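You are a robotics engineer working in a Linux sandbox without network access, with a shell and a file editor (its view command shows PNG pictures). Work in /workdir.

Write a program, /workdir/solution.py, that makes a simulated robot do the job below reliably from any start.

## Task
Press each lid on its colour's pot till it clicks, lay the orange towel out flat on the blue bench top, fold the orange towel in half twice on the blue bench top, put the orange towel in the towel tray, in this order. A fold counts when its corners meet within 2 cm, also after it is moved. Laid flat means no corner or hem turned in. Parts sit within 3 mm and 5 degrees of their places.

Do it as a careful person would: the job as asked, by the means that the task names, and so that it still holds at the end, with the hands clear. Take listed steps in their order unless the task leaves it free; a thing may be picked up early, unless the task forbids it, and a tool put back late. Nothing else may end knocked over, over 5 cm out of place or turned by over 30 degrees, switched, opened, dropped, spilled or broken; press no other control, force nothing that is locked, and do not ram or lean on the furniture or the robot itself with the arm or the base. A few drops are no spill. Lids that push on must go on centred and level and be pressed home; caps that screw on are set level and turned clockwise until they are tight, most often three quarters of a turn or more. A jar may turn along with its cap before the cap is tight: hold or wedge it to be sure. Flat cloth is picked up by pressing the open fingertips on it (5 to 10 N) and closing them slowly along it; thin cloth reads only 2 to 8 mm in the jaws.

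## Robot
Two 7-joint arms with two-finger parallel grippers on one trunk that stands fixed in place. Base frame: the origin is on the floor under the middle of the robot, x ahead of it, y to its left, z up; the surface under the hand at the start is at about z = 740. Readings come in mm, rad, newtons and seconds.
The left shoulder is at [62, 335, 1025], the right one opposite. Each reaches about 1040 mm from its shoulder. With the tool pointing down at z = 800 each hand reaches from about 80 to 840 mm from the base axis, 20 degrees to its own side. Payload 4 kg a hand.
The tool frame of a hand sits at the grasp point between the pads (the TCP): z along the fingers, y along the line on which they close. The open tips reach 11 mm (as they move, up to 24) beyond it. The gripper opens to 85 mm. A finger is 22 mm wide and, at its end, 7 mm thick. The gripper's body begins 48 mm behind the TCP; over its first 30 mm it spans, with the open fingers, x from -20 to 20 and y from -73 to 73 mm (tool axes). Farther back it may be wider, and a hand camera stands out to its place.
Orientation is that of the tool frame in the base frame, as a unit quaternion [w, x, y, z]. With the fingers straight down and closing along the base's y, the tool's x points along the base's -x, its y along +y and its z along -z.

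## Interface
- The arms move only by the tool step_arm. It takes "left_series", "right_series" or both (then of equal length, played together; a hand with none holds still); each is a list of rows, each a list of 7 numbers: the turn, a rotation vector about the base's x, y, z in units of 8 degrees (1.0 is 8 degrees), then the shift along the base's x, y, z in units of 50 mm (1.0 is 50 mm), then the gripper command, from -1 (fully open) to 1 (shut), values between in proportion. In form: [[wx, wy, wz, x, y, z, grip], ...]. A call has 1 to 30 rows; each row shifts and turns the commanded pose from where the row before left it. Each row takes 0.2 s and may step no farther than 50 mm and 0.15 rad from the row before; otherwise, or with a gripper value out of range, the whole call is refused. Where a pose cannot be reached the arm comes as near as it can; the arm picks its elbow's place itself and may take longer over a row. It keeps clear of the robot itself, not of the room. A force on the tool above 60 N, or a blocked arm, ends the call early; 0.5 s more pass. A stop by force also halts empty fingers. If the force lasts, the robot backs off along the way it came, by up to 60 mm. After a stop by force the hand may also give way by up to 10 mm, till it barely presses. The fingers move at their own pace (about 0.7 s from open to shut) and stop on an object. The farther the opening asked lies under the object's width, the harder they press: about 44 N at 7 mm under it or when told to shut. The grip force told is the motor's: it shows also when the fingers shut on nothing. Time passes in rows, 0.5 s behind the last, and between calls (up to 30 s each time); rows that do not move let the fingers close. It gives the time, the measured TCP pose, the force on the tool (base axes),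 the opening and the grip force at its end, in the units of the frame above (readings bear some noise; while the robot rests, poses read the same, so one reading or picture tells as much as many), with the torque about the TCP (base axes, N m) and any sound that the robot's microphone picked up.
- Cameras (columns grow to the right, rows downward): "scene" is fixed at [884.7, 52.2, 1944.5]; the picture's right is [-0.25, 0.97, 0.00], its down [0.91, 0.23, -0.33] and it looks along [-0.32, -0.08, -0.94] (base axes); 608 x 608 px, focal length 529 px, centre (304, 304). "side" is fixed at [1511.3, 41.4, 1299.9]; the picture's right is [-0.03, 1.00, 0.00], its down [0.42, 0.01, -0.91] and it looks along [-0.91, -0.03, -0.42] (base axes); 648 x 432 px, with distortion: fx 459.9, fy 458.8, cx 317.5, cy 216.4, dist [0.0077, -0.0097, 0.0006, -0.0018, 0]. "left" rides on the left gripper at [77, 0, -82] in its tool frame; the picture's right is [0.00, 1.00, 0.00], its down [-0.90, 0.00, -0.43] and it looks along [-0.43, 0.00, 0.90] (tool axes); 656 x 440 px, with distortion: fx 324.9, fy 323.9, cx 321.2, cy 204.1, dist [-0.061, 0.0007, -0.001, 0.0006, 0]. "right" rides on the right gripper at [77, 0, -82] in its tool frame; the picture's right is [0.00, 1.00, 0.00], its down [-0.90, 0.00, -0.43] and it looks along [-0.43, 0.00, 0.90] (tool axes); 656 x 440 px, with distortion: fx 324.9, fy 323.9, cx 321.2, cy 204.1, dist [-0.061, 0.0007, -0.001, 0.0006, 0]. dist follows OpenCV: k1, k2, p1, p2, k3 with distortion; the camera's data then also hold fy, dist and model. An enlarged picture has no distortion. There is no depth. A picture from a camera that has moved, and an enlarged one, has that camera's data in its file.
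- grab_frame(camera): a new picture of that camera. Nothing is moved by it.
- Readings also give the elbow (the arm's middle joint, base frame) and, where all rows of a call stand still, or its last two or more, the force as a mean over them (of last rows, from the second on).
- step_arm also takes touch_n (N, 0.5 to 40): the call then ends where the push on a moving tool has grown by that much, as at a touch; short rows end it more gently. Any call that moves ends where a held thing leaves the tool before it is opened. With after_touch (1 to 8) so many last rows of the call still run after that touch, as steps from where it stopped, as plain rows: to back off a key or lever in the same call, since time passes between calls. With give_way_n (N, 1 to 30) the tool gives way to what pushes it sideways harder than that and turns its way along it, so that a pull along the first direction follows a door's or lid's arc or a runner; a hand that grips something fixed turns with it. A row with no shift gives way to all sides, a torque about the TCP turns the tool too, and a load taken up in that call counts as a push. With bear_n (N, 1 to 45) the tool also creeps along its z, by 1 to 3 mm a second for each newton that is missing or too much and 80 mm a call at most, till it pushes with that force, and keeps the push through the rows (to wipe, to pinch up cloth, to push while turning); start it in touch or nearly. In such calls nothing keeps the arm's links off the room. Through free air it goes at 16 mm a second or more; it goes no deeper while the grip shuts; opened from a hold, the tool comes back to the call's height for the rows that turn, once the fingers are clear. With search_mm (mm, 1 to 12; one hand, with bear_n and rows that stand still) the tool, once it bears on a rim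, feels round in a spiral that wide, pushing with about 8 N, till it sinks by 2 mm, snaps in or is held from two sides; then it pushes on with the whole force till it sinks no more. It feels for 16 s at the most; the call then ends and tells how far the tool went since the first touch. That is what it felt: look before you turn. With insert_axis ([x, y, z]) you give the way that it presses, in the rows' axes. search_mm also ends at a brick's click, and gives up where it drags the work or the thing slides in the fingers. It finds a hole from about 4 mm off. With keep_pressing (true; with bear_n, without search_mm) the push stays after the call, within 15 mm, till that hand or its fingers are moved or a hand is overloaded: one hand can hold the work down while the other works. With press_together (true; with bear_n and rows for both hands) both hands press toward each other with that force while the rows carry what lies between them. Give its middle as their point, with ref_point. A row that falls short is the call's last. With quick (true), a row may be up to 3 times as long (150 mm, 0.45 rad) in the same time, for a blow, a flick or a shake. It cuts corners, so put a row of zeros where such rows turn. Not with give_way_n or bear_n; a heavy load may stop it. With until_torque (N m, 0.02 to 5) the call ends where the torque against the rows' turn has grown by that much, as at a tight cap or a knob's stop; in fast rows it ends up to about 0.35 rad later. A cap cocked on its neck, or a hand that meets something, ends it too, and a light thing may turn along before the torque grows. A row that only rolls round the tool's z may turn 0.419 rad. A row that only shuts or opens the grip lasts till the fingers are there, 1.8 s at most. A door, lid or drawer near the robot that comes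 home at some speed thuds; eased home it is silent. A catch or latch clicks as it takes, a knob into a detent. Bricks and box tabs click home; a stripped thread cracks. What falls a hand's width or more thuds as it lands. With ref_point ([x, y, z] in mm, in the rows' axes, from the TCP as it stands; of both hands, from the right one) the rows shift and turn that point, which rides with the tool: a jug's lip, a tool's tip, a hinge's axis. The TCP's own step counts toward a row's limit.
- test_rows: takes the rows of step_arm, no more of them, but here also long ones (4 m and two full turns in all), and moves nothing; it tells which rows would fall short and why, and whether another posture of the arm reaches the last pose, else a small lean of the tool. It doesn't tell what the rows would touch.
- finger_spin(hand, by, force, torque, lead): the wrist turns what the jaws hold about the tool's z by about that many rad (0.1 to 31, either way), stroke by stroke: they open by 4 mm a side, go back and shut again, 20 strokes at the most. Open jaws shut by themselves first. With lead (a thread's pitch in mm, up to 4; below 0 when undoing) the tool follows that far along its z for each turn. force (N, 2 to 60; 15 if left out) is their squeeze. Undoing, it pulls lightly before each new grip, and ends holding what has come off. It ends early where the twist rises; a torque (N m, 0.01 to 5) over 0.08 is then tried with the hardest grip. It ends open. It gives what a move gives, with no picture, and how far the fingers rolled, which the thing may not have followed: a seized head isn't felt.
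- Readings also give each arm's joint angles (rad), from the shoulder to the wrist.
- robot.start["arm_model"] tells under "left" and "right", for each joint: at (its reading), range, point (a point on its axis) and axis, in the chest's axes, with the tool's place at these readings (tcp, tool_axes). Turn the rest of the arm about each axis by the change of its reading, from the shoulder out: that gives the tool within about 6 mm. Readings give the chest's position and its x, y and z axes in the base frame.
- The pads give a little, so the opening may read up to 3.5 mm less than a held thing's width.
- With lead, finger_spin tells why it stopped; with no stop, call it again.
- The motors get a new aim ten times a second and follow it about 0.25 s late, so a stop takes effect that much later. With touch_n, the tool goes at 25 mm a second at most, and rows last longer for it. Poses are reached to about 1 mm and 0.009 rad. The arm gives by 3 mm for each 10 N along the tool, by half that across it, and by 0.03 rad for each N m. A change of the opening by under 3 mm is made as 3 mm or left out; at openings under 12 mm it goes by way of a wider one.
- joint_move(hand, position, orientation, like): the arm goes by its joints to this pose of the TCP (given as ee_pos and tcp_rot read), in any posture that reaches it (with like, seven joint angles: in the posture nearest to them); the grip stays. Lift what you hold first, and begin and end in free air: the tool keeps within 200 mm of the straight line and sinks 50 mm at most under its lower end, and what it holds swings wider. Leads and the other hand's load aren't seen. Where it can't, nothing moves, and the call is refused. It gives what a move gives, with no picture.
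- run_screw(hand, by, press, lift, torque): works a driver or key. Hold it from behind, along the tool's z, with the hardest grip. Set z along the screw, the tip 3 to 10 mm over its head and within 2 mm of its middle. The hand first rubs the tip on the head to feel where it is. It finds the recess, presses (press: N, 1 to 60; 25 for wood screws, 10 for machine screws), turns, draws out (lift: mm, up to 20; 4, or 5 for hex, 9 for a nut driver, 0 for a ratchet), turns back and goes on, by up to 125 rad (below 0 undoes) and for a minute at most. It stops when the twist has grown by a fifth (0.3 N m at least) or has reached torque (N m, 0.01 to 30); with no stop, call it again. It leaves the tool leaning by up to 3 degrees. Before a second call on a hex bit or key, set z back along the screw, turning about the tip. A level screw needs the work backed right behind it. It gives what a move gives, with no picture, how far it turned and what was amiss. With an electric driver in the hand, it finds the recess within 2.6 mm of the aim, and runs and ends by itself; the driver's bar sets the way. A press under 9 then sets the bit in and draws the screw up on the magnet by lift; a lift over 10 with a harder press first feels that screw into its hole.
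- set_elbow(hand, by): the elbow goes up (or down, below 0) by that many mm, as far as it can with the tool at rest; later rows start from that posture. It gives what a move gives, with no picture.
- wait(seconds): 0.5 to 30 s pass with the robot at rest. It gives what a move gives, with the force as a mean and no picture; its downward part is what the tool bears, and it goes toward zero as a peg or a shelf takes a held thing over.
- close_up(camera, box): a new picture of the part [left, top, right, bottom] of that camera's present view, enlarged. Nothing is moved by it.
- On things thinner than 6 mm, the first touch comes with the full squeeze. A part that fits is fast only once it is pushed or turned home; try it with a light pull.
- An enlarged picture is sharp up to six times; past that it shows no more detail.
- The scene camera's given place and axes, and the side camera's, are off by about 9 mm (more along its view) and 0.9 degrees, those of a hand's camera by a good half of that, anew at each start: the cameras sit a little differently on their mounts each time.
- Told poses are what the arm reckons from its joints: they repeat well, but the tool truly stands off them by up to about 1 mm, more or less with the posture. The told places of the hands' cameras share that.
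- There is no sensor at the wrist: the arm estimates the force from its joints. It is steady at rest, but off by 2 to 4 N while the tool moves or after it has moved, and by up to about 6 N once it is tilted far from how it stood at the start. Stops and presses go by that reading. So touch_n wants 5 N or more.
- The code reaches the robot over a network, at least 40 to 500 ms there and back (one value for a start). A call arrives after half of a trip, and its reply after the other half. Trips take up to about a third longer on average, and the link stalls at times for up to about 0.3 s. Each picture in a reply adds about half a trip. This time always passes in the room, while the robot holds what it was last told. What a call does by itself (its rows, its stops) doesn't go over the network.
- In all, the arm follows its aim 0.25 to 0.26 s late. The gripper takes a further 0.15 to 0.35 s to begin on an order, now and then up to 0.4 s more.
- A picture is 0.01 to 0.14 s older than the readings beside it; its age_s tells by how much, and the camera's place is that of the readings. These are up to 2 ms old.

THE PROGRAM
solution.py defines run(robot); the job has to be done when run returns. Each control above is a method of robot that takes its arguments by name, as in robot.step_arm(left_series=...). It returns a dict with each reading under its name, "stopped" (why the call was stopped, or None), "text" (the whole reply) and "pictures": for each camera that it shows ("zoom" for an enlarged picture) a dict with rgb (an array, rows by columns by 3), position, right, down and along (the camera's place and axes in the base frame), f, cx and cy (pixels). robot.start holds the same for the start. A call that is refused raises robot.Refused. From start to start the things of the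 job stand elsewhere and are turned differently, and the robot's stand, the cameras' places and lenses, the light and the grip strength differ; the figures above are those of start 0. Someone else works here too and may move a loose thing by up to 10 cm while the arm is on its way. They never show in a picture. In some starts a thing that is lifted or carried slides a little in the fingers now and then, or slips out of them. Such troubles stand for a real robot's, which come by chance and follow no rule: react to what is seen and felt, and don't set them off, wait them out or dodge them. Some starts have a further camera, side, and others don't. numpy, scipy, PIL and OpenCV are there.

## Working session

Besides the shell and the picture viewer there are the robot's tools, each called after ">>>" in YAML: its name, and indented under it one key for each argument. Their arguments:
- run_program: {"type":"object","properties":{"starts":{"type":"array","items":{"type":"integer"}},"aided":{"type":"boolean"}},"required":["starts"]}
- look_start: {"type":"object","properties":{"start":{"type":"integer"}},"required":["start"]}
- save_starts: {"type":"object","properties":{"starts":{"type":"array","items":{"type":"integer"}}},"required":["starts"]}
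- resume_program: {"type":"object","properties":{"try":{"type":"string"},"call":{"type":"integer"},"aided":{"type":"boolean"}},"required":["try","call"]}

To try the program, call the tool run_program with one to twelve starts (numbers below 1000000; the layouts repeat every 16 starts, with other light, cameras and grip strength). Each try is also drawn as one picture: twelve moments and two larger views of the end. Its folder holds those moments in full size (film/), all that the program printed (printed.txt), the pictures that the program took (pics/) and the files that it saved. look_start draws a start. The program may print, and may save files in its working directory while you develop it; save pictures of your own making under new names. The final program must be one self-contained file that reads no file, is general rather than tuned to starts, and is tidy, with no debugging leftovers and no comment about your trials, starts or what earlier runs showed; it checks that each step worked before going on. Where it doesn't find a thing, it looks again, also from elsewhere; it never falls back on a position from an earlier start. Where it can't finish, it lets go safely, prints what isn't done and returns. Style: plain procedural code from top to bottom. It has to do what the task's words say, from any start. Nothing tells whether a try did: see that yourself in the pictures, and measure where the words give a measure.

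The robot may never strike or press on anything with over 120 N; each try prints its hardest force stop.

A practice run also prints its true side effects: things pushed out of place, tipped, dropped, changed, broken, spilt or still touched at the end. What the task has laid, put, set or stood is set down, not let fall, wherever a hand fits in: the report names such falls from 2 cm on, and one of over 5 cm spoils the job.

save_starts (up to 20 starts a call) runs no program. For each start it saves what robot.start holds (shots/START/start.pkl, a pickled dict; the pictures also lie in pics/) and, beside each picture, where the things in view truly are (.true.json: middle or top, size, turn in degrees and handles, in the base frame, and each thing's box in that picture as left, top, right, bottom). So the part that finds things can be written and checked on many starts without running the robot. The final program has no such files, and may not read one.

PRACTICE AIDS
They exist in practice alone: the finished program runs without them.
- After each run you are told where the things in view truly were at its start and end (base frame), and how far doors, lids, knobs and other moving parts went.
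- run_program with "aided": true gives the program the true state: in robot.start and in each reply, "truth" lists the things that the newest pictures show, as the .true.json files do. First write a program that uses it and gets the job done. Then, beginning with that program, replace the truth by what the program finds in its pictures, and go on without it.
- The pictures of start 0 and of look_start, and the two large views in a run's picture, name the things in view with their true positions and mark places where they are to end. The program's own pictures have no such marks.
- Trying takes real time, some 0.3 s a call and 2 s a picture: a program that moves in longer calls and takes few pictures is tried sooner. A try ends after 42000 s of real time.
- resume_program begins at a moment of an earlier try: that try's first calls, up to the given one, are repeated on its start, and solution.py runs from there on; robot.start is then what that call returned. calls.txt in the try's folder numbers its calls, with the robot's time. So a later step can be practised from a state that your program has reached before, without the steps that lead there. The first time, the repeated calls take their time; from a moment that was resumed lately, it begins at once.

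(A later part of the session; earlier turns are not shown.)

View /workdir/v/a.png

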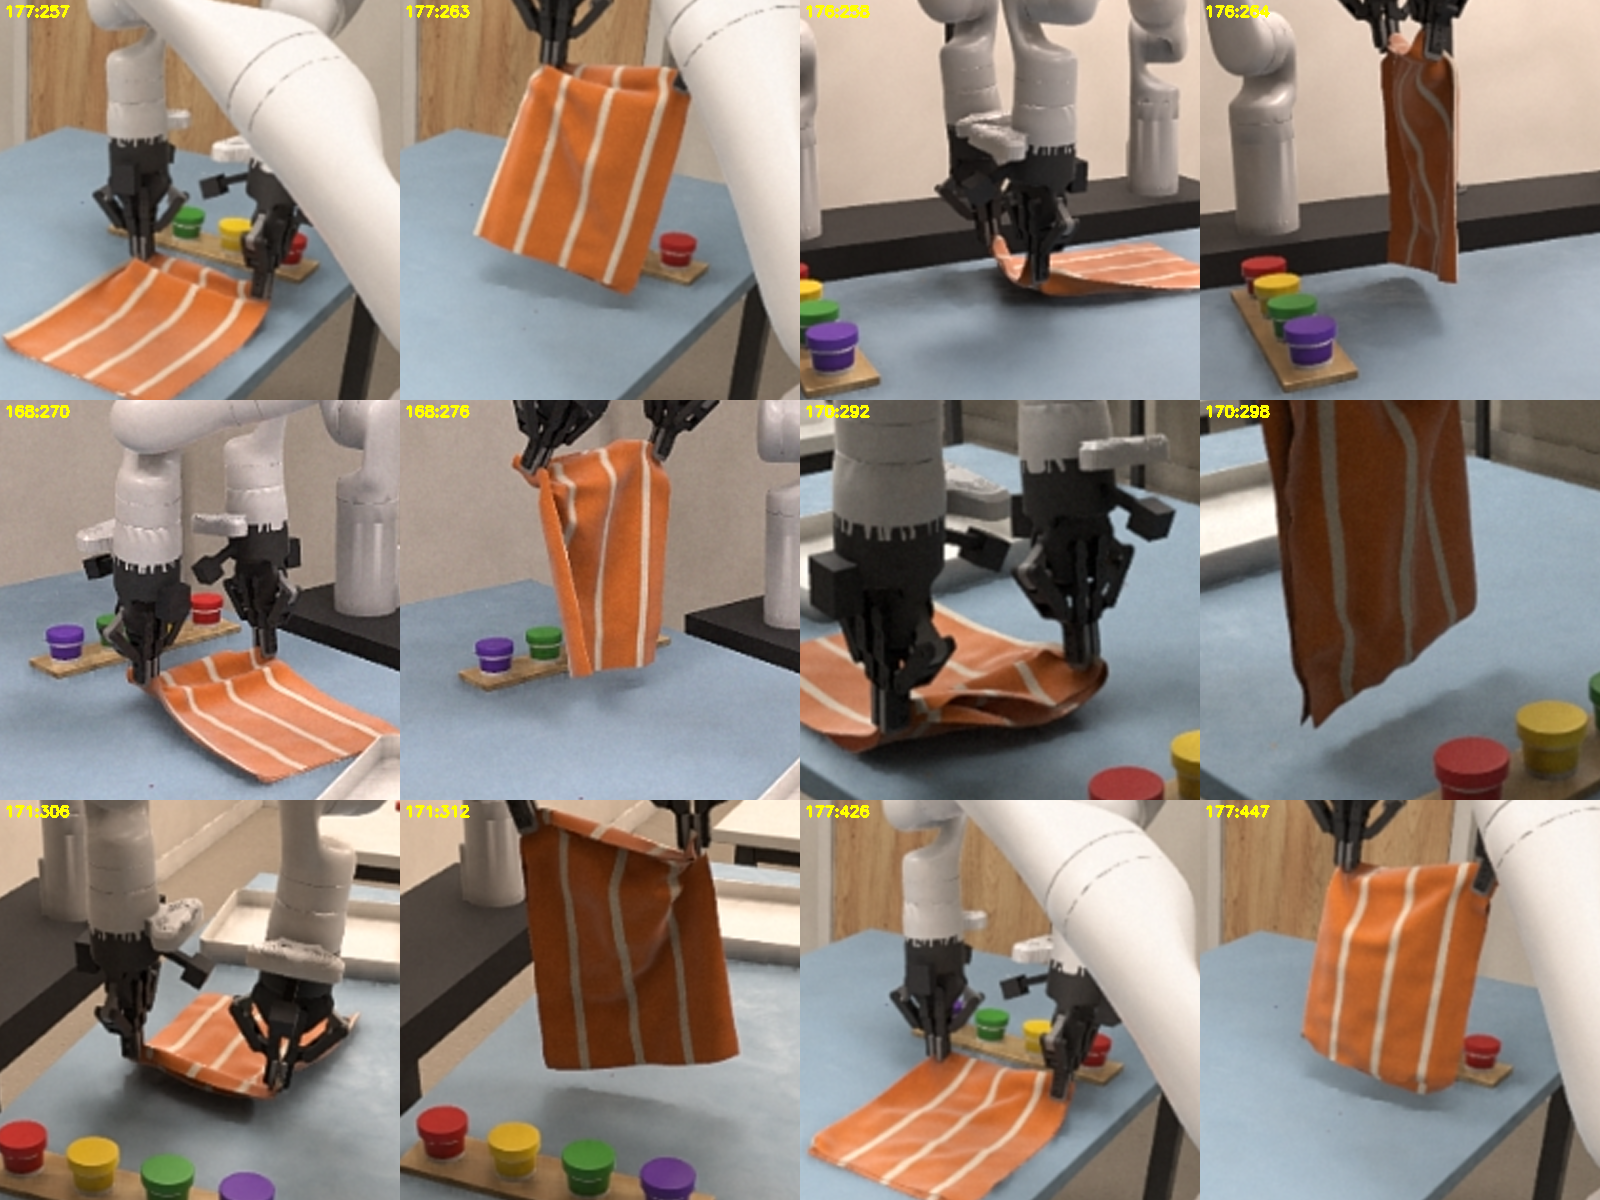

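```bash
cd /workdir && for d in src_052 src_056 src_064 src_067 src_079 src_080 src_095; do echo "== $d"; grep -h -A2 "^def " $d/70_fold.py | grep -v "^--" | grep '^def\|"""' | cut -c1-170; done | head -150
```

```text
== src_052
def neatly_folded(shape, sizes, slack=0):
    """Whether the layers lie on each other so well that they cover hardly more than one of them does."""
def grips_along(middle, line, size):
    """A grip at either end of a line across the towel."""
def leave_crease(outward, steps):
def lay_folded(path, line, trail=0.0, clearance=18.0):
    """Lifts the held crease till the halves hang together, and lays them out along a path.
def short_path(end, direction, drag, floor):
    """Places and heights that lay the twice folded towel out up to `end`, in the tray's width and `drag` more."""
def fold_across(plan):
    """Folds the flat towel hem to hem, with the crease away from the robot; gives its plan."""
def grips_from_hem(hem, line, inset):
    """A grip at either end of a line from the hems to the first crease, the near fingers beginning `inset` in."""
def pinch_both_layers(plan, hem, line, inset):
    """Pinches up the doubled towel; loose layers only move as one where the fingertips press on their very edge."""
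def fold_again(plan):
    """Folds the doubled towel side to side, with the crease to the right; gives its plan."""
def grip_crease(grips, plan, inward, least):
    """Holds the towel down beside its last crease with one finger, and sweeps the crease against it with the other.
def put_in_tray(plan):
    """Takes the folded towel by its last crease into the tray, and checks that it lies there as neatly."""
def see_to_towel():
    """Spreads, folds and puts away the towel, beginning again wherever a step has gone wrong."""
== src_056
def neatly_folded(shape, sizes, slack=0):
    """Whether the layers lie on each other so well that they cover hardly more than one of them does."""
def grips_along(middle, line, size):
    """A grip at either end of a line across the towel."""
def leave_crease(outward, steps):
def lay_folded(path, line, trail=0.0, clearance=18.0):
    """Lifts the held crease till the halves hang together, and lays them out along a path.
def short_path(end, direction, drag, floor):
    """Places and heights that lay the twice folded towel out up to `end`, in the tray's width and `drag` more."""
def fold_across(plan):
    """Folds the flat towel hem to hem, with the crease away from the robot; gives its plan."""
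def grips_from_hem(hem, line, inset):
    """A grip at either end of a line from the hems to the first crease, the near fingers beginning `inset` in."""
def pinch_both_layers(plan, hem, line, inset):
    """Pinches up the doubled towel; loose layers only move as one where the fingertips press on their very edge."""
def fold_again(plan):
    """Folds the doubled towel side to side, with the crease to the right; gives its plan."""
def grip_crease(plan, end, line):
    """Takes the roll that the last crease makes by its faces; tells whether both hands hold it.
def put_in_tray(plan):
    """Takes the folded towel by its last crease into the tray, and checks that it lies there as neatly."""
def see_to_towel():
    """Spreads, folds and puts away the towel, beginning again wherever a step has gone wrong."""
== src_064
def neatly_folded(shape, sizes, slack=0):
    """Whether the layers lie on each other so well that they cover hardly more than one of them does."""
def grips_along(middle, line, size):
    """A grip at either end of a line across the towel."""
def leave_crease(outward, steps):
def lay_folded(path, line, trail=0.0, clearance=18.0):
    """Lifts the held crease till the halves hang together, and lays them out along a path.
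def short_path(end, direction, drag, floor):
    """Places and heights that lay the twice folded towel out up to `end`, in the tray's width and `drag` more."""
def fold_across(plan):
    """Folds the flat towel hem to hem, with the crease away from the robot; gives its plan."""
def grips_from_hem(hem, line, inset):
    """A grip at either end of a line from the hems to the first crease, the near fingers beginning `inset` in."""
def pinch_both_layers(plan, hem, line, inset):
    """Pinches up the doubled towel; loose layers only move as one where the fingertips press on their very edge."""
def fold_again(plan):
    """Folds the doubled towel side to side, with the crease to the right; gives its plan."""
def grip_crease(plan, end, line):
    """Takes the roll that the last crease makes by its faces; tells whether both hands hold it.
def put_in_tray(plan):
    """Takes the folded towel by its last crease into the tray, and checks that it lies there as neatly."""
def see_to_towel():
    """Spreads, folds and puts away the towel, beginning again wherever a step has gone wrong."""
== src_067
def neatly_folded(shape, sizes, slack=0):
    """Whether the layers lie on each other so well that they cover hardly more than one of them does."""
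def grips_along(middle, line, size):
    """A grip at either end of a line across the towel."""
def leave_holds(ways):
    """Lets go with each hand by its steps, in its outward direction."""
def lay_folded(path, line, clearance=18.0):
    """Lifts the towel till it hangs free from both hands, and lays it out along a path."""
def fold_across(plan):
    """Folds the flat towel hem to hem, with the crease away from the robot; gives its plan."""
def sweep_poses(hand, edge, inward, depth, yaw, pile, most, lean):
    """Poses that keep a fingertip `depth` in from an edge, on cloth `pile` high, while the other sweeps in on the bench.
def take_edges(plan, edges, line, least):
    """Takes all layers of the towel at an edge with each hand; tells whether the jaws read `least` or more.
def take_right_side(plan, shape, line, layers):
    """Takes the folded towel by its right side: at the hems with the right hand, by the first crease with the left."""
def middle_between(place, line):
def press_ridge():
def fold_again(plan):
    """Folds the doubled towel side to side, with the crease to the left; gives its plan."""
def put_in_tray(plan):
    """Takes the folded towel by its last crease into the tray, and checks that it lies there as neatly."""
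def see_to_towel():
    """Spreads, folds and puts away the towel, beginning again wherever a step has gone wrong."""
== src_079
def neatly_folded(shape, sizes, slack=0):
    """Whether the layers lie on each other so well that they cover hardly more than one of them does."""
def leave_holds(ways):
    """Lets go with each hand by its steps, in its outward direction."""
def fold_across(plan):
    """Folds the flat towel hem to hem, with the crease away from the robot; gives its plan."""
def sweep_poses(hand, edge, inward, depth, yaw, pile, most, lean):
    """Poses that keep a fingertip `depth` in from an edge, on cloth `pile` high, while the other sweeps in on the bench.
def take_edges(plan, edges, line, least):
    """Takes all layers of the towel at an edge with each hand; tells whether the jaws read `least` or more.
def press_ridge(hand, outward):
    """Flattens what is left of a hold on an edge, from where the hand has left it."""
def turned(vector, angle):
def side_holds(holds, corner, angle, way, height):
    """Poses that hold the towel's side `way` to the left of where it would lie with its corner at that place and angle.
def free_corner(expected, angle):
    """Place and angle of the hems' corner of the lower half, as the right hand sees it past the cloth that it holds."""
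def lay_doubled(holds, start, start_angle):
    """Lays the hanging towel's lower half down to the left, then comes back and puts the held corners on the free ones."""
def fold_again(plan):
    """Folds the doubled towel side to side, with the crease to the left; gives its plan."""
def lay_in_tray(lying):
    """Lifts the towel, which lies along that direction, by its far end and trails it in over the tray's near rim."""
def put_in_tray(plan):
    """Takes the folded towel by its first crease into the tray, and checks that it lies there as neatly."""
def see_to_towel():
    """Spreads, folds and puts away the towel, beginning again wherever a step has gone wrong."""
== src_080
def neatly_folded(shape, sizes, slack=0):
    """Whether the layers lie on each other so well that they cover hardly more than one of them does."""
def leave_holds(ways):
    """Lets go with each hand by its steps, in its outward direction."""
def fold_across(plan):
    """Folds the flat towel hem to hem, with the crease away from the robot; gives its plan."""
def sweep_poses(hand, edge, inward, depth, yaw, pile, most, lean):
    """Poses that keep a fingertip `depth` in from an edge, on cloth `pile` high, while the other sweeps in on the bench.
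def take_edges(plan, edges, line, least):
    """Takes all layers of the towel at an edge with each hand; tells whether the jaws read `least` or more.
def press_ridge(hand, outward):
    """Flattens what is left of a hold on an edge, from where the hand has left it."""
def turned(vector, angle):
def side_holds(holds, corner, angle, way, height):
    """Poses that hold the towel's side `way` to the left of where it would lie with its corner at that place and angle.
def free_corner(expected, angle):
    """Place and angle of the hems' corner of the lower half, as the right hand sees it past the cloth that it holds."""
def lay_doubled(holds, start, start_angle):
    """Lays the hanging towel's lower half down to the left, then comes back and puts the held corners on the free ones."""
def fold_again(plan):
    """Folds the doubled towel side to side, with the crease to the left; gives its plan."""
def draw_into_tray(angle):
    """Draws the held towel, which lies at that angle, over the bench and the tray's rim; hanging, its layers would part."""
def put_in_tray(plan):
```

```bash
cd /workdir && ls -d runs/* | sed 's/runs.//; s/_start.*//' | uniq -c | tr '\n' ' ' | tr -s ' '; echo; for i in 24 25 26 27 28 29 30 31 32 33 34 35 36 37 38 39 40 41 42 43; do echo "== exp$i $(wc -l < dev/exp$i.py) $(stat -c %y dev/exp$i.py | cut -c6-16): $(grep -h '^def ' dev/exp$i.py | sed 's/def //; s/(.*//' | tr '\n' ' ')"; done; grep -H "^## press" runs/11[34]_*/trace.txt | sed 's/runs.11._start//; s/.trace.txt:## press//' | cut -c1-90
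```

```text
 1 003 1 004 3 005 12 006 10 007 12 008 6 009 8 010 8 011 8 012 1 013 1 014 1 015 1 016 1 017 1 018 1 019 1 020 1 021 1 022 1 023 1 024 1 025 1 026 1 027 12 028 1 029 1 030 1 031 1 032 1 033 1 034 1 035 1 036 1 037 12 038 1 039 1 040 1 041 1 042 1 043 1 044 1 045 1 046 1 047 1 048 1 049 1 050 1 051 1 052 1 053 1 054 1 055 12 056 1 057 1 058 1 059 1 060 1 061 1 062 1 063 1 064 1 065 1 066 1 067 1 068 1 069 1 070 1 071 1 072 1 073 1 074 1 075 1 076 1 077 1 078 1 079 12 080 1 081 1 082 1 083 1 084 1 085 1 086 1 087 1 088 1 089 1 090 1 091 1 092 1 093 1 094 1 095 12 097 1 098 1 099 1 100 1 101 1 102 1 103 1 104 1 105 1 106 1 107 12 108 1 109 1 110 1 111 12 112 12 113 12 114 
== exp24 31 01-01 19:35: log run 
== exp25 31 01-01 20:10: log run 
== exp26 41 01-01 20:37: lg sweep_pose run 
== exp27 47 01-01 20:40: lg sweep_pose run 
== exp28 14 01-01 20:59: lg report run 
== exp29 14 01-01 21:13: lg report run 
== exp30 16 01-01 21:33: run 
== exp31 6 01-01 21:45: run 
== exp32 20 01-01 22:12: lz run 
== exp33 37 01-01 22:27: lz grip lay run 
== exp34 44 01-01 22:39: lz grip sz two run 
== exp35 32 01-01 22:51: lz grip sz two run 
== exp36 41 01-02 00:12: lz cl trial run 
== exp37 18 01-02 00:43: lg report P run 
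== exp38 34 01-02 01:00: lz cl trial run 
== exp39 48 01-02 02:43: lg report name_corners side_holds zm lay lay_doubled run 
== exp40 44 01-02 03:34: lg report name_corners zm run 
== exp41 37 01-02 03:42: lg report name_corners zm run 
== exp42 25 01-02 04:07: lg report name_corners zm carry run 
== exp43 4 01-02 05:08: 
156 [-1.  -0.5  5. ] [ 424.28232223 -187.89248821  742.54959021]
156 [-1.4  1.1 10.5] [ 419.3392513  -170.3381788   746.05297137]
158 [-1.8  2.1 12.8] [ 371.90759913 -188.94314295  744.7393175 ]
158 [0.3 1.6 3. ] [581.07858077 -80.79676382 742.3718839 ]
159 [ 1.2  2.1 11.5] [ 364.0845542  -127.37773404  745.05971571]
160 [-1.2  1.5  3.9] [ 371.91666593 -163.34727445  742.45422972]
160 [-0.3  0.5  4.4] [ 371.49567007 -163.13720007  742.14523217]
160 [-1.2  4.9 11.1] [ 381.83987177 -171.36316932  744.86788996]
161 [-3.2  0.6  9. ] [375.25706159 -34.48745005 744.54859351]
162 [ 1.  -1.6  3.5] [ 377.45035591 -109.40279963  742.35863804]
162 [ 0.2 -0.7  4. ] [ 376.94455868 -109.02719827  742.03681368]
162 [ 1.8 -3.   2.8] [ 377.74044573 -109.50261927  742.25863804]
162 [-1.4  2.2  2.2] [581.85525879 -83.12060644 742.45556486]
162 [ 0.1 -0.9  6.1] [ 374.66272897 -100.09285119  742.0496352 ]
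162 [ 0.4 -0.2  4.9] [ 374.37749998 -100.34729221  742.25408452]
162 [1.7 0.9 9.7] [362.30780504 -20.20376321 744.82982335]
162 [-0.8  1.   3.6] [531.47050498  81.71070514 742.56567151]
163 [-2.2  1.2  6.3] [412.61340426 -64.80442421 743.93921758]
165 [-2.   1.6 11.6] [ 355.11325048 -134.0795524   744.03991497]
166 [-0.5  1.1 10.6] [371.46195959 -98.95352289 744.7757944 ]
167 [2.2 1.8 7.1] [362.14440565 -84.94778802 744.75040995]
168 [-0.9  1.4  9.5] [ 428.10770017 -174.33316238  743.93021569]
169 [-2.5 -1.7  9.5] [ 408.7661655  -135.1407528   744.43368068]
169 [-0.3 -0.6  9.4] [ 406.89912604 -135.91027308  744.73303949]
170 [-1.7  0.4 10.4] [ 451.436819   -124.84670249  744.84889146]
170 [-1.1  1.2  9.1] [ 465.23512985 -123.69197748  745.83472672]
171 [-1.5 -1.5  8.2] [424.94053511 -63.62283926 744.93436713]
171 [ 0.8 -0.6  6.1] [ 445.73179236 -111.49968076  743.52384681]
172 [-0.9 -0.5  5.1] [ 419.80459918 -186.20270716  742.25859307]
172 [-1.1 -1.1  5.7] [ 419.4        -187.45789393  742.26322528]
172 [ 0.1 -1.5  5.8] [ 474.65934195 -117.68141098  744.73519816]
172 [-0.4  1.2  2.7] [ 423.52475501 -185.74729453  742.35408666]
172 [ 0.7 -1.7  8.9] [ 463.53104671 -118.66593233  745.34154937]
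173 [-1.1 -0.2 12.3] [ 467.37933705 -242.22199092  745.59909665]
174 [-0.7  0.3  9.8] [ 423.13762848 -147.54366687  744.31214191]
174 [-0.9 -0.3 10.6] [ 407.59723452 -156.29507303  744.35045577]
176 [0.8 0.  8.5] [ 398.79497865 -141.399073    744.51992836]
177 [-4.2 -0.1  6.6] [444.85742398  -7.61678285 744.82689069]
177 [-5.6 -0.2  7. ] [ 375.46759025 -116.94819402  742.15408452]
177 [-4.3  0.   9.2] [421.71475393  -7.55585228 744.83861781]
178 [-2.9  1.3  7.2] [415.91618903  -9.272571   744.93065551]
178 [-0.3 -0.6  9.8] [409.63331168  -2.37455306 744.84973954]
179 [1.1 0.4 2.8] [419.36451864 -15.9866922  743.44035861]
179 [-0.5 -0.7  4.8] [429.18772823 -42.20907612 743.84486975]
```

```bash
cd /workdir; ls; wc -l src/*; cat build.py; cat src/90_run.py
```

```text
build.py
dev
pics
runs
shots
solution.py
src
src_028
src_037
src_038
src_052
src_056
src_064
src_067
src_079
src_080
src_095
src_097
src_108
src_112
src_113
src_old1
start0
v
  228 src/10_motion.py
   79 src/20_seeing.py
  274 src/30_lids.py
  110 src/35_bench.py
  206 src/40_towelsight.py
  282 src/50_handling.py
  243 src/60_spread.py
  279 src/70_fold.py
   24 src/90_run.py
 1725 total
"""build.py [final] [runfile]: joins src/*.py into solution.py"""
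import sys,glob,re
final='final' in sys.argv
alt=[a for a in sys.argv[1:] if a.endswith('.py')]
files=sorted(glob.glob('/workdir/src/[0-9]*.py'))
text=''.join(open(f).read() for f in files)+''.join('\n\n'+open(f).read() for f in alt)
if final: text=''.join(l for l in text.splitlines(True) if not l.rstrip().endswith('#dev'))
else: text=text.replace('import cv2\n',"import sys; sys.path.insert(0,'/workdir/dev')\nfrom tracer import Trace\nnote=lambda *a:None\nimport cv2\n",1)
open('/workdir/solution.py','w').write(text)
compile(text,'solution.py','exec'); print(len(text.splitlines()),'lines')


def run(robot):
    robot = Trace(robot); globals()['note'] = robot.note  #dev
    take_over(robot)
    steps = [(cap_pots, "pressing all lids on"), (see_to_towel, "spreading and folding the towel and putting it in the tray")]
    try:
        while steps:
            steps[0][0]()
            del steps[0]
        print("The lids are on, and the towel lies folded in the tray.")
    except Trouble as trouble:
        print(f"Stopped, as {trouble}. Not done:", "; ".join(words for _, words in steps))
    for hand in HANDS:
        park(hand)


def side_view():  #dev
    if 'side' in state["robot"].start["pictures"]: state["robot"].grab_frame(camera="side")  #dev
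def report(tag):  #dev
    for t in state['reply'].get('truth', []):  #dev
        if t['name'] == 'orange towel':  #dev
            o = np.array(t['own_corners']); d = lambda i, j: round(length(o[i] - o[j]))  #dev
            note('REPORT', tag, 'hems', d(0, 1), d(3, 2), 'sides', d(0, 3), d(1, 2), 'diag', d(0, 2), d(1, 3), 'top', t['top_z'], 'open', t['lies_open'], np.round(o - [0, 0, 740]).astype(int).tolist())  #dev
```

```bash
cd /workdir; cat src/30_lids.py; cat src/10_motion.py
```

```text
# ---------------------------------------------------------------- pots and lids

PAINTS = {"red": (1, 10, 0.42), "yellow": (50, 12, 0.55), "green": (110, 30, 0.35), "purple": (270, 28, 0.35)}
POT_TOP, PAINT_RADIUS = BENCH + 46, 17.9
LID_MIDDLE, LID_RADIUS = BENCH + 9, 24.5
LID_SINK = 6.2   # a lid that has come down this far from its pot's top sits over the rim all round
POT_SIDE_SPOTS = [(480, -420), (720, -420), (420, -620), (650, -620), (450, -220), (720, -220)]


def discs(view, colour, z, radius, tolerance):
    """Centres of the round patches of a colour that would have about that radius at the level z."""
    mask = tinted(view["hsv"], *PAINTS[colour]).astype(np.uint8)
    centres = []
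    for outline in outlines(cv2.morphologyEx(mask, cv2.MORPH_OPEN, np.ones((3, 3))), 120):
        centre, size, scatter = fit_circle(on_level(view, outline, z))
        if abs(size / radius - 1) < tolerance and scatter < 0.055 * radius:
            centres.append(centre)
    return centres


def ring(place, radius, z):
    return [np.append(place + radius * heading(angle), z) for angle in range(0, 360, 15)]


def open_pots(view, colour):
    """Centres of the patches of paint of a colour; the white rim round them tells them from lids."""
    def saturation(centre, radius):
        return np.median(sample(view, view["hsv"][..., 1], ring(centre, radius, POT_TOP)))

    return [centre for centre in discs(view, colour, POT_TOP, PAINT_RADIUS, 0.13)
            if saturation(centre, PAINT_RADIUS + 3) < 0.62 * saturation(centre, 5)]


def lid_at(view, colour, place):
    """Whether a lid's colour shows all round a place on the bench."""
    return sample(view, tinted(view["hsv"], *PAINTS[colour][:2], 0.2), ring(place, 17, BENCH + 12)).mean() > 0.8


def nearest(places, to, within):
    close = [place for place in places if length(place - to) < within]
    return min(close, key=lambda place: length(place - to)) if close else None


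def note_lids(view):
    """Remembers the lids that lie on the bench in this view; gives those seen."""
    seen = {}
    for colour in PAINTS:
        for centre in discs(view, colour, LID_MIDDLE, LID_RADIUS + 0.7, 0.09):
            if all(length(centre - pot) > 45 for pot in state["pots"].values()):
                seen[colour] = centre
    state["lids"].update(seen)
    return seen


def find_pots():
    pots = state["pots"]
    for turn in (0, 70, -70):
        for spot in POT_SIDE_SPOTS:
            view = look("right", spot, POT_TOP, 420, turn)
            for colour in PAINTS:
                for centre in open_pots(view, colour):
                    pots.setdefault(colour, centre)
            if len(pots) == len(PAINTS):
                return
    raise Trouble("not all pots were found")


def calibrate(hand, viewpoints):
    """Finds how a hand's camera sits on its mount by looking at the open pots from several sides.

    The right hand also measures where the pots stand; the left one takes their places as given.
    """
    colours = list(PAINTS)
    pots = np.array([state["pots"][colour] for colour in colours])
    sightings = []
    for count, (offset, distance, turn) in enumerate(viewpoints, 1):
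        view = look(hand, pots.mean(0) + offset, POT_TOP, distance, turn)
        for index, colour in enumerate(colours):
            centre = nearest(open_pots(view, colour), pots[index], 35)
            if centre is not None:
                sightings.append((index, view, np.append(centre, POT_TOP) - view["place"]))
        if count >= 5 and len(sightings) >= 16:
            break
    if len(sightings) < 6:
        raise Trouble(f"the {hand} camera does not see the pots")

    def misfit(guess):
        misses = [guess[:3] / 20, guess[3:6] * 40, guess[6:] * (0.001 if hand == "right" else 10)]
        for index, view, ray in sightings:
            place = view["place"] + view["tool"] @ guess[:3]
            ray = Rotation.from_rotvec(view["tool"] @ guess[3:6]).apply(ray)
            hit = place + ray * (POT_TOP - place[2]) / ray[2]
            misses.append(hit[:2] - pots[index] - guess[6:].reshape(-1, 2)[index])
        return np.concatenate(misses)

    best = least_squares(misfit, np.zeros(6 + pots.size), x_scale="jac", loss="soft_l1").x
    note('calib', hand, len(sightings), np.round(best[:3], 1), np.round(np.degrees(best[3:6]), 2), 'rms', misfit(best)[14:].std().round(2), np.round(pots + best[6:].reshape(-1, 2), 1).tolist())  #dev
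    mount[hand] = best[:6]
    state["pots"] = dict(zip(colours, pots + best[6:].reshape(-1, 2)))


def survey():
    state.update(pots={}, lids={})
    find_pots()
    calibrate("right", [((0, -70), 190, -90), ((0, 40), 260, -80), ((0, 0), 380, 0), ((0, -40), 230, 90),
                        ((0, 70), 190, 80), ((70, 0), 220, 40), ((-70, 0), 220, -40)])
    for spot in POT_SIDE_SPOTS[:2]:
        note_lids(look("right", spot, BENCH, 430))
    park("right")
    move({"right": shifted(aim["right"], [-100, -60, 0])})
    calibrate("left", [((0, 0), 330, 0), ((0, 20), 230, -50), ((0, 0), 280, 60), ((-40, 30), 200, 10),
                       ((60, 30), 260, -20), ((0, 60), 300, 30), ((-60, 0), 320, -60)])
    park("left")


def find_lid(colour):
    """Looks round until the lid is seen on the bench: where it lay last, then all over this side."""
    spots = [state["lids"].pop(colour)] if colour in state["lids"] else []
    for turn in (0, 70, -70):
        for spot in spots + POT_SIDE_SPOTS:
            if colour in note_lids(look("right", spot, BENCH, 430, turn)):
                return
    raise Trouble(f"the {colour} lid was not found")


def lid_grip(colour):
    """The pose that takes a lid by its rim with the most room for the fingers.

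    A far lid is reached by leaning about the closing line, which keeps it level between the pads.
    """
    lid = state["lids"][colour]
    pots = np.array(list(state["pots"].values()))
    middle, along = pots.mean(0), np.linalg.svd(pots - pots.mean(0))[2][0]
    rack = [(middle + along * way, 32, 42) for way in np.arange(-140, 141, 20)]
    others = [(place, LID_RADIUS, 42) for name, place in state["lids"].items() if name != colour]
    obstacles = rack + others + [(pot, LID_RADIUS + 8, 68) for pot in pots]
    choices = []
    for turn in range(-90, 91, 10):
        yaw = bearing("right", lid) + 180 + turn
        closing, across = heading(yaw + 90), heading(yaw + 180)
        room = min(length(np.maximum(np.abs([(place - lid) @ closing, (place - lid) @ across]) - [span, 11], 0))
                   - radius for place, radius, span in obstacles)
        for lean in range(0, 46, 3):
            at = pose(lid, BENCH + 2.5 + 11 * np.sin(np.radians(lean)), yaw, 64, lean * across)
            at[:3] -= tool_axes(at)[:, 2] * tip_reach(2 * LID_RADIUS)
            if within_reach("right", at) and within_reach("right", shifted(at, [0, 0, 90])):
                choices.append((min(room, 15) - 0.3 * lean - 0.02 * abs(turn), at))
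                break
    if not choices:
        raise Trouble(f"the {colour} lid is out of reach")
    return max(choices, key=lambda choice: choice[0])[1]


def holds_lid():
    return abs(reading("right", "gripper_width") - 2 * LID_RADIUS + 1) < 4


def pick_lid(colour):
    """Takes a lid off the bench; gives the pose it was taken in, or None."""
    if colour not in state["lids"]:
        find_lid(colour)
    for _ in range(4):
        expected = state["lids"][colour]
        travel("right", shifted(lid_grip(colour), [0, 0, 90], OPEN))
        if colour not in note_lids(snap("right")):
            if not any(colour in note_lids(look("right", expected, BENCH, 240, turn)) for turn in (60, -60)):
                find_lid(colour)
        if length(state["lids"][colour] - expected) > 15:
            continue
        grip = lid_grip(colour)
        note('lid', colour, np.round(state['lids'][colour], 1), np.round(grip, 1))  #dev
        travel("right", shifted(grip, [0, 0, 24]), height=grip[2] + 70)
        if lid_at(snap("right"), colour, state["lids"][colour]):
            break
    else:
        return None
    move({"right": grip}, step=5, touch_n=7)
    if reading("right", "ee_pos")[2] < grip[2] + 4:
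        set_opening(["right"], 0)
        if holds_lid():
            return grip
        set_opening(["right"], grip[6])
    move({"right": shifted(aim["right"], [0, 0, 90])})
    return None


def heard_click():
    return any("heard" in line and ("snap" in line or "click" in line) for line in state["told"].splitlines())


def bring_lid(colour, grip):
    """Carries the held lid over its pot; gives the pose that has it level with the pot's top, or None."""
    lid, pot = state["lids"][colour], state["pots"][colour]
    turn = wrap(bearing("right", pot) - bearing("right", lid))
    spin = Rotation.from_euler("z", turn, degrees=True).as_matrix()[:2, :2]
    seat = pose(pot + spin @ (grip[:2] - lid), grip[2] + POT_TOP - BENCH, grip[5] + turn, 0, spin @ grip[3:5])
    lifted = shifted(aim["right"], [0, 0, POT_TOP - BENCH + 12])
    if not (move({"right": lifted}, {"right": shifted(seat, [*(45 * heading(seat[5])), 14])}, step=30) and holds_lid()):
        return None
    seen = nearest(open_pots(snap("right"), colour), pot, 120)
    note('pot', colour, np.round(pot, 1), seen)  #dev
    if seen is not None and length(seen - pot) > 3:
        seat = shifted(seat, seen - pot)
        state["pots"][colour] = seen
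    seat = shifted(seat, inject(colour))  #dev
    arrived = move({"right": shifted(seat, [0, 0, 12])}, {"right": shifted(seat, [0, 0, 3])}, step=15)
    return seat if arrived and holds_lid() else None


def seat_lid(seat):
    """Lowers the lid onto its pot, and feels round on the rim if need be; tells whether it sank over the rim."""
    if move({"right": shifted(seat, [0, 0, -13])}, step=2, touch_n=6):
        return False
    deep_enough = max(seat[2], aim["right"][2] - 0.5) - LID_SINK
    if aim["right"][2] > deep_enough and not heard_click():
        move({"right": aim["right"], "rows": 2}, bear_n=10, search_mm=4, insert_axis=[0, 0, -1])
    note('seated', round(seat[2] - aim['right'][2], 1), np.round(aim['right'][:2] - seat[:2], 1))  #dev
    return heard_click() or aim["right"][2] < deep_enough


def put_lid_back(grip):
    above, near, down = ({"right": shifted(grip, [0, 0, rise], 0)} for rise in (POT_TOP - BENCH + 16, 18, -3))
    move({"right": shifted(aim["right"], [0, 0, 20])}, above, near, step=25)
    move(down, step=3, touch_n=6)


def press_lid_home(colour):
    """Presses the middle of a seated lid with the shut fingertips, harder and harder; tells whether it clicked."""
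    pot = state["pots"][colour]
    on_top = pose(pot, POT_TOP + 5 + tip_reach(0), bearing("right", pot) + 180, 0)
    if not travel("right", shifted(on_top, [0, 0, 30]), height=on_top[2] + 30):
        return False
    set_opening(["right"], 0)
    move({"right": shifted(on_top, [0, 0, 8])}, step=15)
    move({"right": shifted(on_top, [0, 0, -3])}, step=3, touch_n=6)
    for _ in range(10):
        if heard_click() or reading("right", "ft_force")[2] > 47:
            break
        if not move({"right": shifted(aim["right"], [0, 0, -3])}, step=1.5):
            break
    clicked = heard_click()
    move({"right": shifted(on_top, [0, 0, 60])})
    return clicked


def cap_pot(colour):
    """Puts a lid on its pot and presses it till it clicks; a lid that does not seat is set down and taken afresh."""
    for _ in range(6):
        grip = pick_lid(colour)
        if grip is None:
            continue
        seat = bring_lid(colour, grip)
        seated = seat is not None and seat_lid(seat)
        clicked = seated and heard_click()
        if not seated and holds_lid():
            put_lid_back(grip)
        set_opening(["right"], grip[6])
        move({"right": shifted(aim["right"], [0, 0, 45 if seated else 90])})
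        if seated and (clicked or press_lid_home(colour) or press_lid_home(colour)):
            del state["lids"][colour]
            return
    raise Trouble(f"the {colour} lid did not click onto its pot")


def cap_pots():
    survey()
    for colour in PAINTS:
        cap_pot(colour)
    park("right")
def inject(colour):  #dev
    if not state.get('inject') or colour in state.setdefault('injected', []): return [0, 0]  #dev
    state['injected'].append(colour); way = state['inject'] * heading(np.random.default_rng().uniform(0, 360)); note('inject', np.round(way, 1)); return way  #dev
"""Caps the four paint pots, then spreads the towel, folds it twice and lays it in the tray.

Lengths are in mm and angles in degrees, in the base frame. A pose of a hand is an array of seven:
the place of its TCP (3), the lean of its fingers toward x and y (2), its yaw and its opening.
"""
import cv2
import numpy as np
from scipy.optimize import least_squares
from scipy.spatial.transform import Rotation

HANDS = ("left", "right")
SIDE = {"left": 1, "right": -1}
OTHER = {"left": "right", "right": "left"}
SHOULDER = {"left": np.array([62.0, 335.0, 1025.0]), "right": np.array([62.0, -335.0, 1025.0])}
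UPPER_ARM, FOREARM, HAND_LENGTH = 421.0, 314.0, 310.0
FINGERS_DOWN = np.diag([-1.0, 1.0, -1.0])
CAMERA_PLACE = np.array([77.0, 0.0, -82.0])
SIGHT_LINE = np.array([-0.391, 0.0, 0.921])   # through a hand camera's picture, a little above its middle
UP = np.array([0.0, 0.0, 1.0])
BENCH = 740.0
OPEN, FINGER_WIDTH = 85.0, 22.0

state = {}   # the robot, its latest reply, and what has been found out about the room
aim = {}     # the pose that each hand was last brought to
mount = {}   # how each hand camera sits off its told place: a shift and a turn in tool axes


class Trouble(Exception):
    """The job cannot go on."""


# ---------------------------------------------------------------- geometry

def length(vector):
    return float(np.linalg.norm(vector))


def unit(vector):
    return np.asarray(vector, float) / max(length(vector), 1e-9)


def heading(angle):
    return np.array([np.cos(np.radians(angle)), np.sin(np.radians(angle))])


def left_of(direction):
    return np.array([-direction[1], direction[0]])


def angle_of(vector):
    return float(np.degrees(np.arctan2(vector[1], vector[0])))


def wrap(angle, period=360):
    return (angle + period / 2) % period - period / 2


def bearing(hand, place):
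    """The direction from the hand's shoulder to a place."""
    return angle_of(np.asarray(place)[:2] - SHOULDER[hand][:2])


def pose(place, z, yaw, opening, lean=(0, 0)):
    return np.array([place[0], place[1], z, lean[0], lean[1], yaw, opening], float)


def shifted(old, shift=(0, 0, 0), opening=None):
    new = old.copy()
    new[:len(shift)] += shift
    if opening is not None:
        new[6] = opening
    return new


def tool_axes(at):
    lean = Rotation.from_rotvec([at[4], -at[3], 0], degrees=True)
    return (lean * Rotation.from_euler("z", at[5], degrees=True)).as_matrix() @ FINGERS_DOWN


def tip_reach(opening):
    """How far the fingertips stand beyond the TCP."""
    return np.sqrt(57.15 ** 2 - (opening / 2 - 6) ** 2) - 32.85


def within_reach(hand, at):
    """Whether the arm gets there with its elbow up, neither stretched out nor too bent at the wrist."""
    fingers = tool_axes(at)[:, 2]
    wrist = at[:3] - HAND_LENGTH * fingers - SHOULDER[hand]
    far = length(wrist)
    if not 260 < far < 712:
        return False
    bend = np.arccos((FOREARM ** 2 + far ** 2 - UPPER_ARM ** 2) / (2 * FOREARM * far))
    rise = np.arctan2(wrist[2], length(wrist[:2])) - bend
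    forearm = np.append(unit(wrist[:2]) * np.cos(rise), np.sin(rise))
    return forearm @ fingers > np.cos(np.radians(103))


def leant_out(hand, at):
    """The pose with its fingers leant away from the shoulder, or toward it, as far as reaching it takes."""
    outward = heading(bearing(hand, at))
    for lean in sorted(range(-30, 80, 2), key=abs):
        new = shifted(at, [0, 0, 0, *(lean * outward)])
        if within_reach(hand, new):
            return new
    return at


# ---------------------------------------------------------------- motion

def reading(hand, name):
    return np.array(state["reply"][hand + "_" + name], float)


def measured_axes(hand):
    return Rotation.from_quat(np.roll(reading(hand, "tcp_rot"), -1)).as_matrix()


def adopt_measured_pose(hand):
    axes = measured_axes(hand)
    lean = unit(axes[:2, 2]) * np.degrees(np.arccos(np.clip(-axes[2, 2], -1, 1)))
    upright = Rotation.from_rotvec([-lean[1], lean[0], 0], degrees=True).as_matrix() @ axes
    yaw = aim[hand][5] + wrap(angle_of(-upright[:, 0]) - aim[hand][5])
    aim[hand] = np.array([*reading(hand, "ee_pos"), *lean, yaw, aim[hand][6]])


def row_between(old, new):
    turn = Rotation.from_matrix(tool_axes(new) @ tool_axes(old).T).as_rotvec(degrees=True)
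    grip = np.clip(1 - 2 * new[6] / OPEN, -1, 1)
    return [round(float(value), 6) for value in (*(turn / 8), *((new[:3] - old[:3]) / 50), grip)]


def move(*legs, step=45.0, **options):
    """Moves through the legs and tells whether the end was reached.

    A leg is a dict of poses by hand. It may also set its own "step" a row, or its least number of "rows".
    """
    hands = [hand for hand in HANDS if any(hand in leg for leg in legs)]
    track = [{hand: aim[hand] for hand in hands}]
    for leg in legs:
        start = track[-1]
        change = {hand: leg.get(hand, start[hand]) - start[hand] for hand in hands}
        rows = max(max(length(way[:3]) / leg.get("step", step), (length(way[3:5]) + abs(way[5])) / 8)
                   for way in change.values())
        rows = max(leg.get("rows", 1), int(np.ceil(rows - 1e-6)))
        for row in range(1, rows + 1):
            track.append({hand: shifted(start[hand], way[:6] * row / rows, start[hand][6] + way[6])
                          for hand, way in change.items()})
    state["told"] = ""
    for first in range(0, len(track) - 1, 30):
        part = track[first:first + 31]
        series = {hand + "_series": [row_between(old[hand], new[hand]) for old, new in zip(part, part[1:])]
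                  for hand in hands}
        state["reply"] = state["robot"].step_arm(**series, **options)
        state["told"] += state["reply"]["text"]
        aim.update(part[-1])
        cut_short = bool(state["reply"]["stopped"]) or "out of reach" in state["reply"]["text"]
        if cut_short:
            break
    for hand in HANDS:
        adopt_measured_pose(hand)
    return not cut_short


def set_opening(hands, opening):
    move({hand: shifted(aim[hand], opening=opening) for hand in hands})


def swing_to(hand, at):
    """Goes to a pose in free air by the joints, which also brings the elbow up."""
    posture = [-np.radians(bearing(hand, at)), 0.45, 0.0, 1.5, 0.0, 1.2, 0.0]
    orientation = np.roll(Rotation.from_matrix(tool_axes(at)).as_quat(), 1)
    try:
        state["reply"] = state["robot"].joint_move(
            hand=hand, position=at[:3].tolist(), orientation=orientation.tolist(), like=posture)
    except state["robot"].Refused:
        return False
    aim[hand] = shifted(at, opening=aim[hand][6])
    adopt_measured_pose(hand)
    return length(aim[hand][:3] - at[:3]) < 10


def raise_elbow(hand):
    try:
        state["reply"] = state["robot"].set_elbow(hand=hand, by=200)
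    except state["robot"].Refused:
        pass


def travel(hand, to, height=870.0):
    """Takes an empty hand to a pose, crossing the bench at a safe height; tells whether it got there."""
    def raised(at):
        return leant_out(hand, shifted(at, [0, 0, max(0.0, height - at[2])]))

    def cross():
        return move(*[{hand: raised(at)} for at in (aim[hand], to) if at[2] < height - 1], {hand: to})

    if cross():
        return True
    for arm in HANDS:
        raise_elbow(arm)
    if cross():
        return True
    move({hand: shifted(aim[hand], [0, 0, max(0.0, 930 - aim[hand][2])])})
    above = raised(shifted(to, [0, 0, max(0.0, 930 - to[2])]))
    return swing_to(hand, above) and move({hand: to})


def rest_pose(hand):
    place = SHOULDER[hand][:2] + [330, SIDE[hand] * 220]
    return pose(place, 1000, bearing(hand, place) + 180, OPEN)


def park(hand):
    if length(aim[hand][:3] - rest_pose(hand)[:3]) > 30:
        travel(hand, rest_pose(hand))


def take_over(robot):
    """Starts both arms off from their resting places with the elbows up."""
    state.clear()
    state.update(robot=robot, reply=robot.start, told="", twist={})
    for hand in HANDS:
        aim[hand] = pose((0, 0), 0, 180, OPEN)
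        mount[hand] = np.zeros(6)
        adopt_measured_pose(hand)
    for hand in HANDS:
        if not swing_to(hand, rest_pose(hand)):
            park(hand)
```

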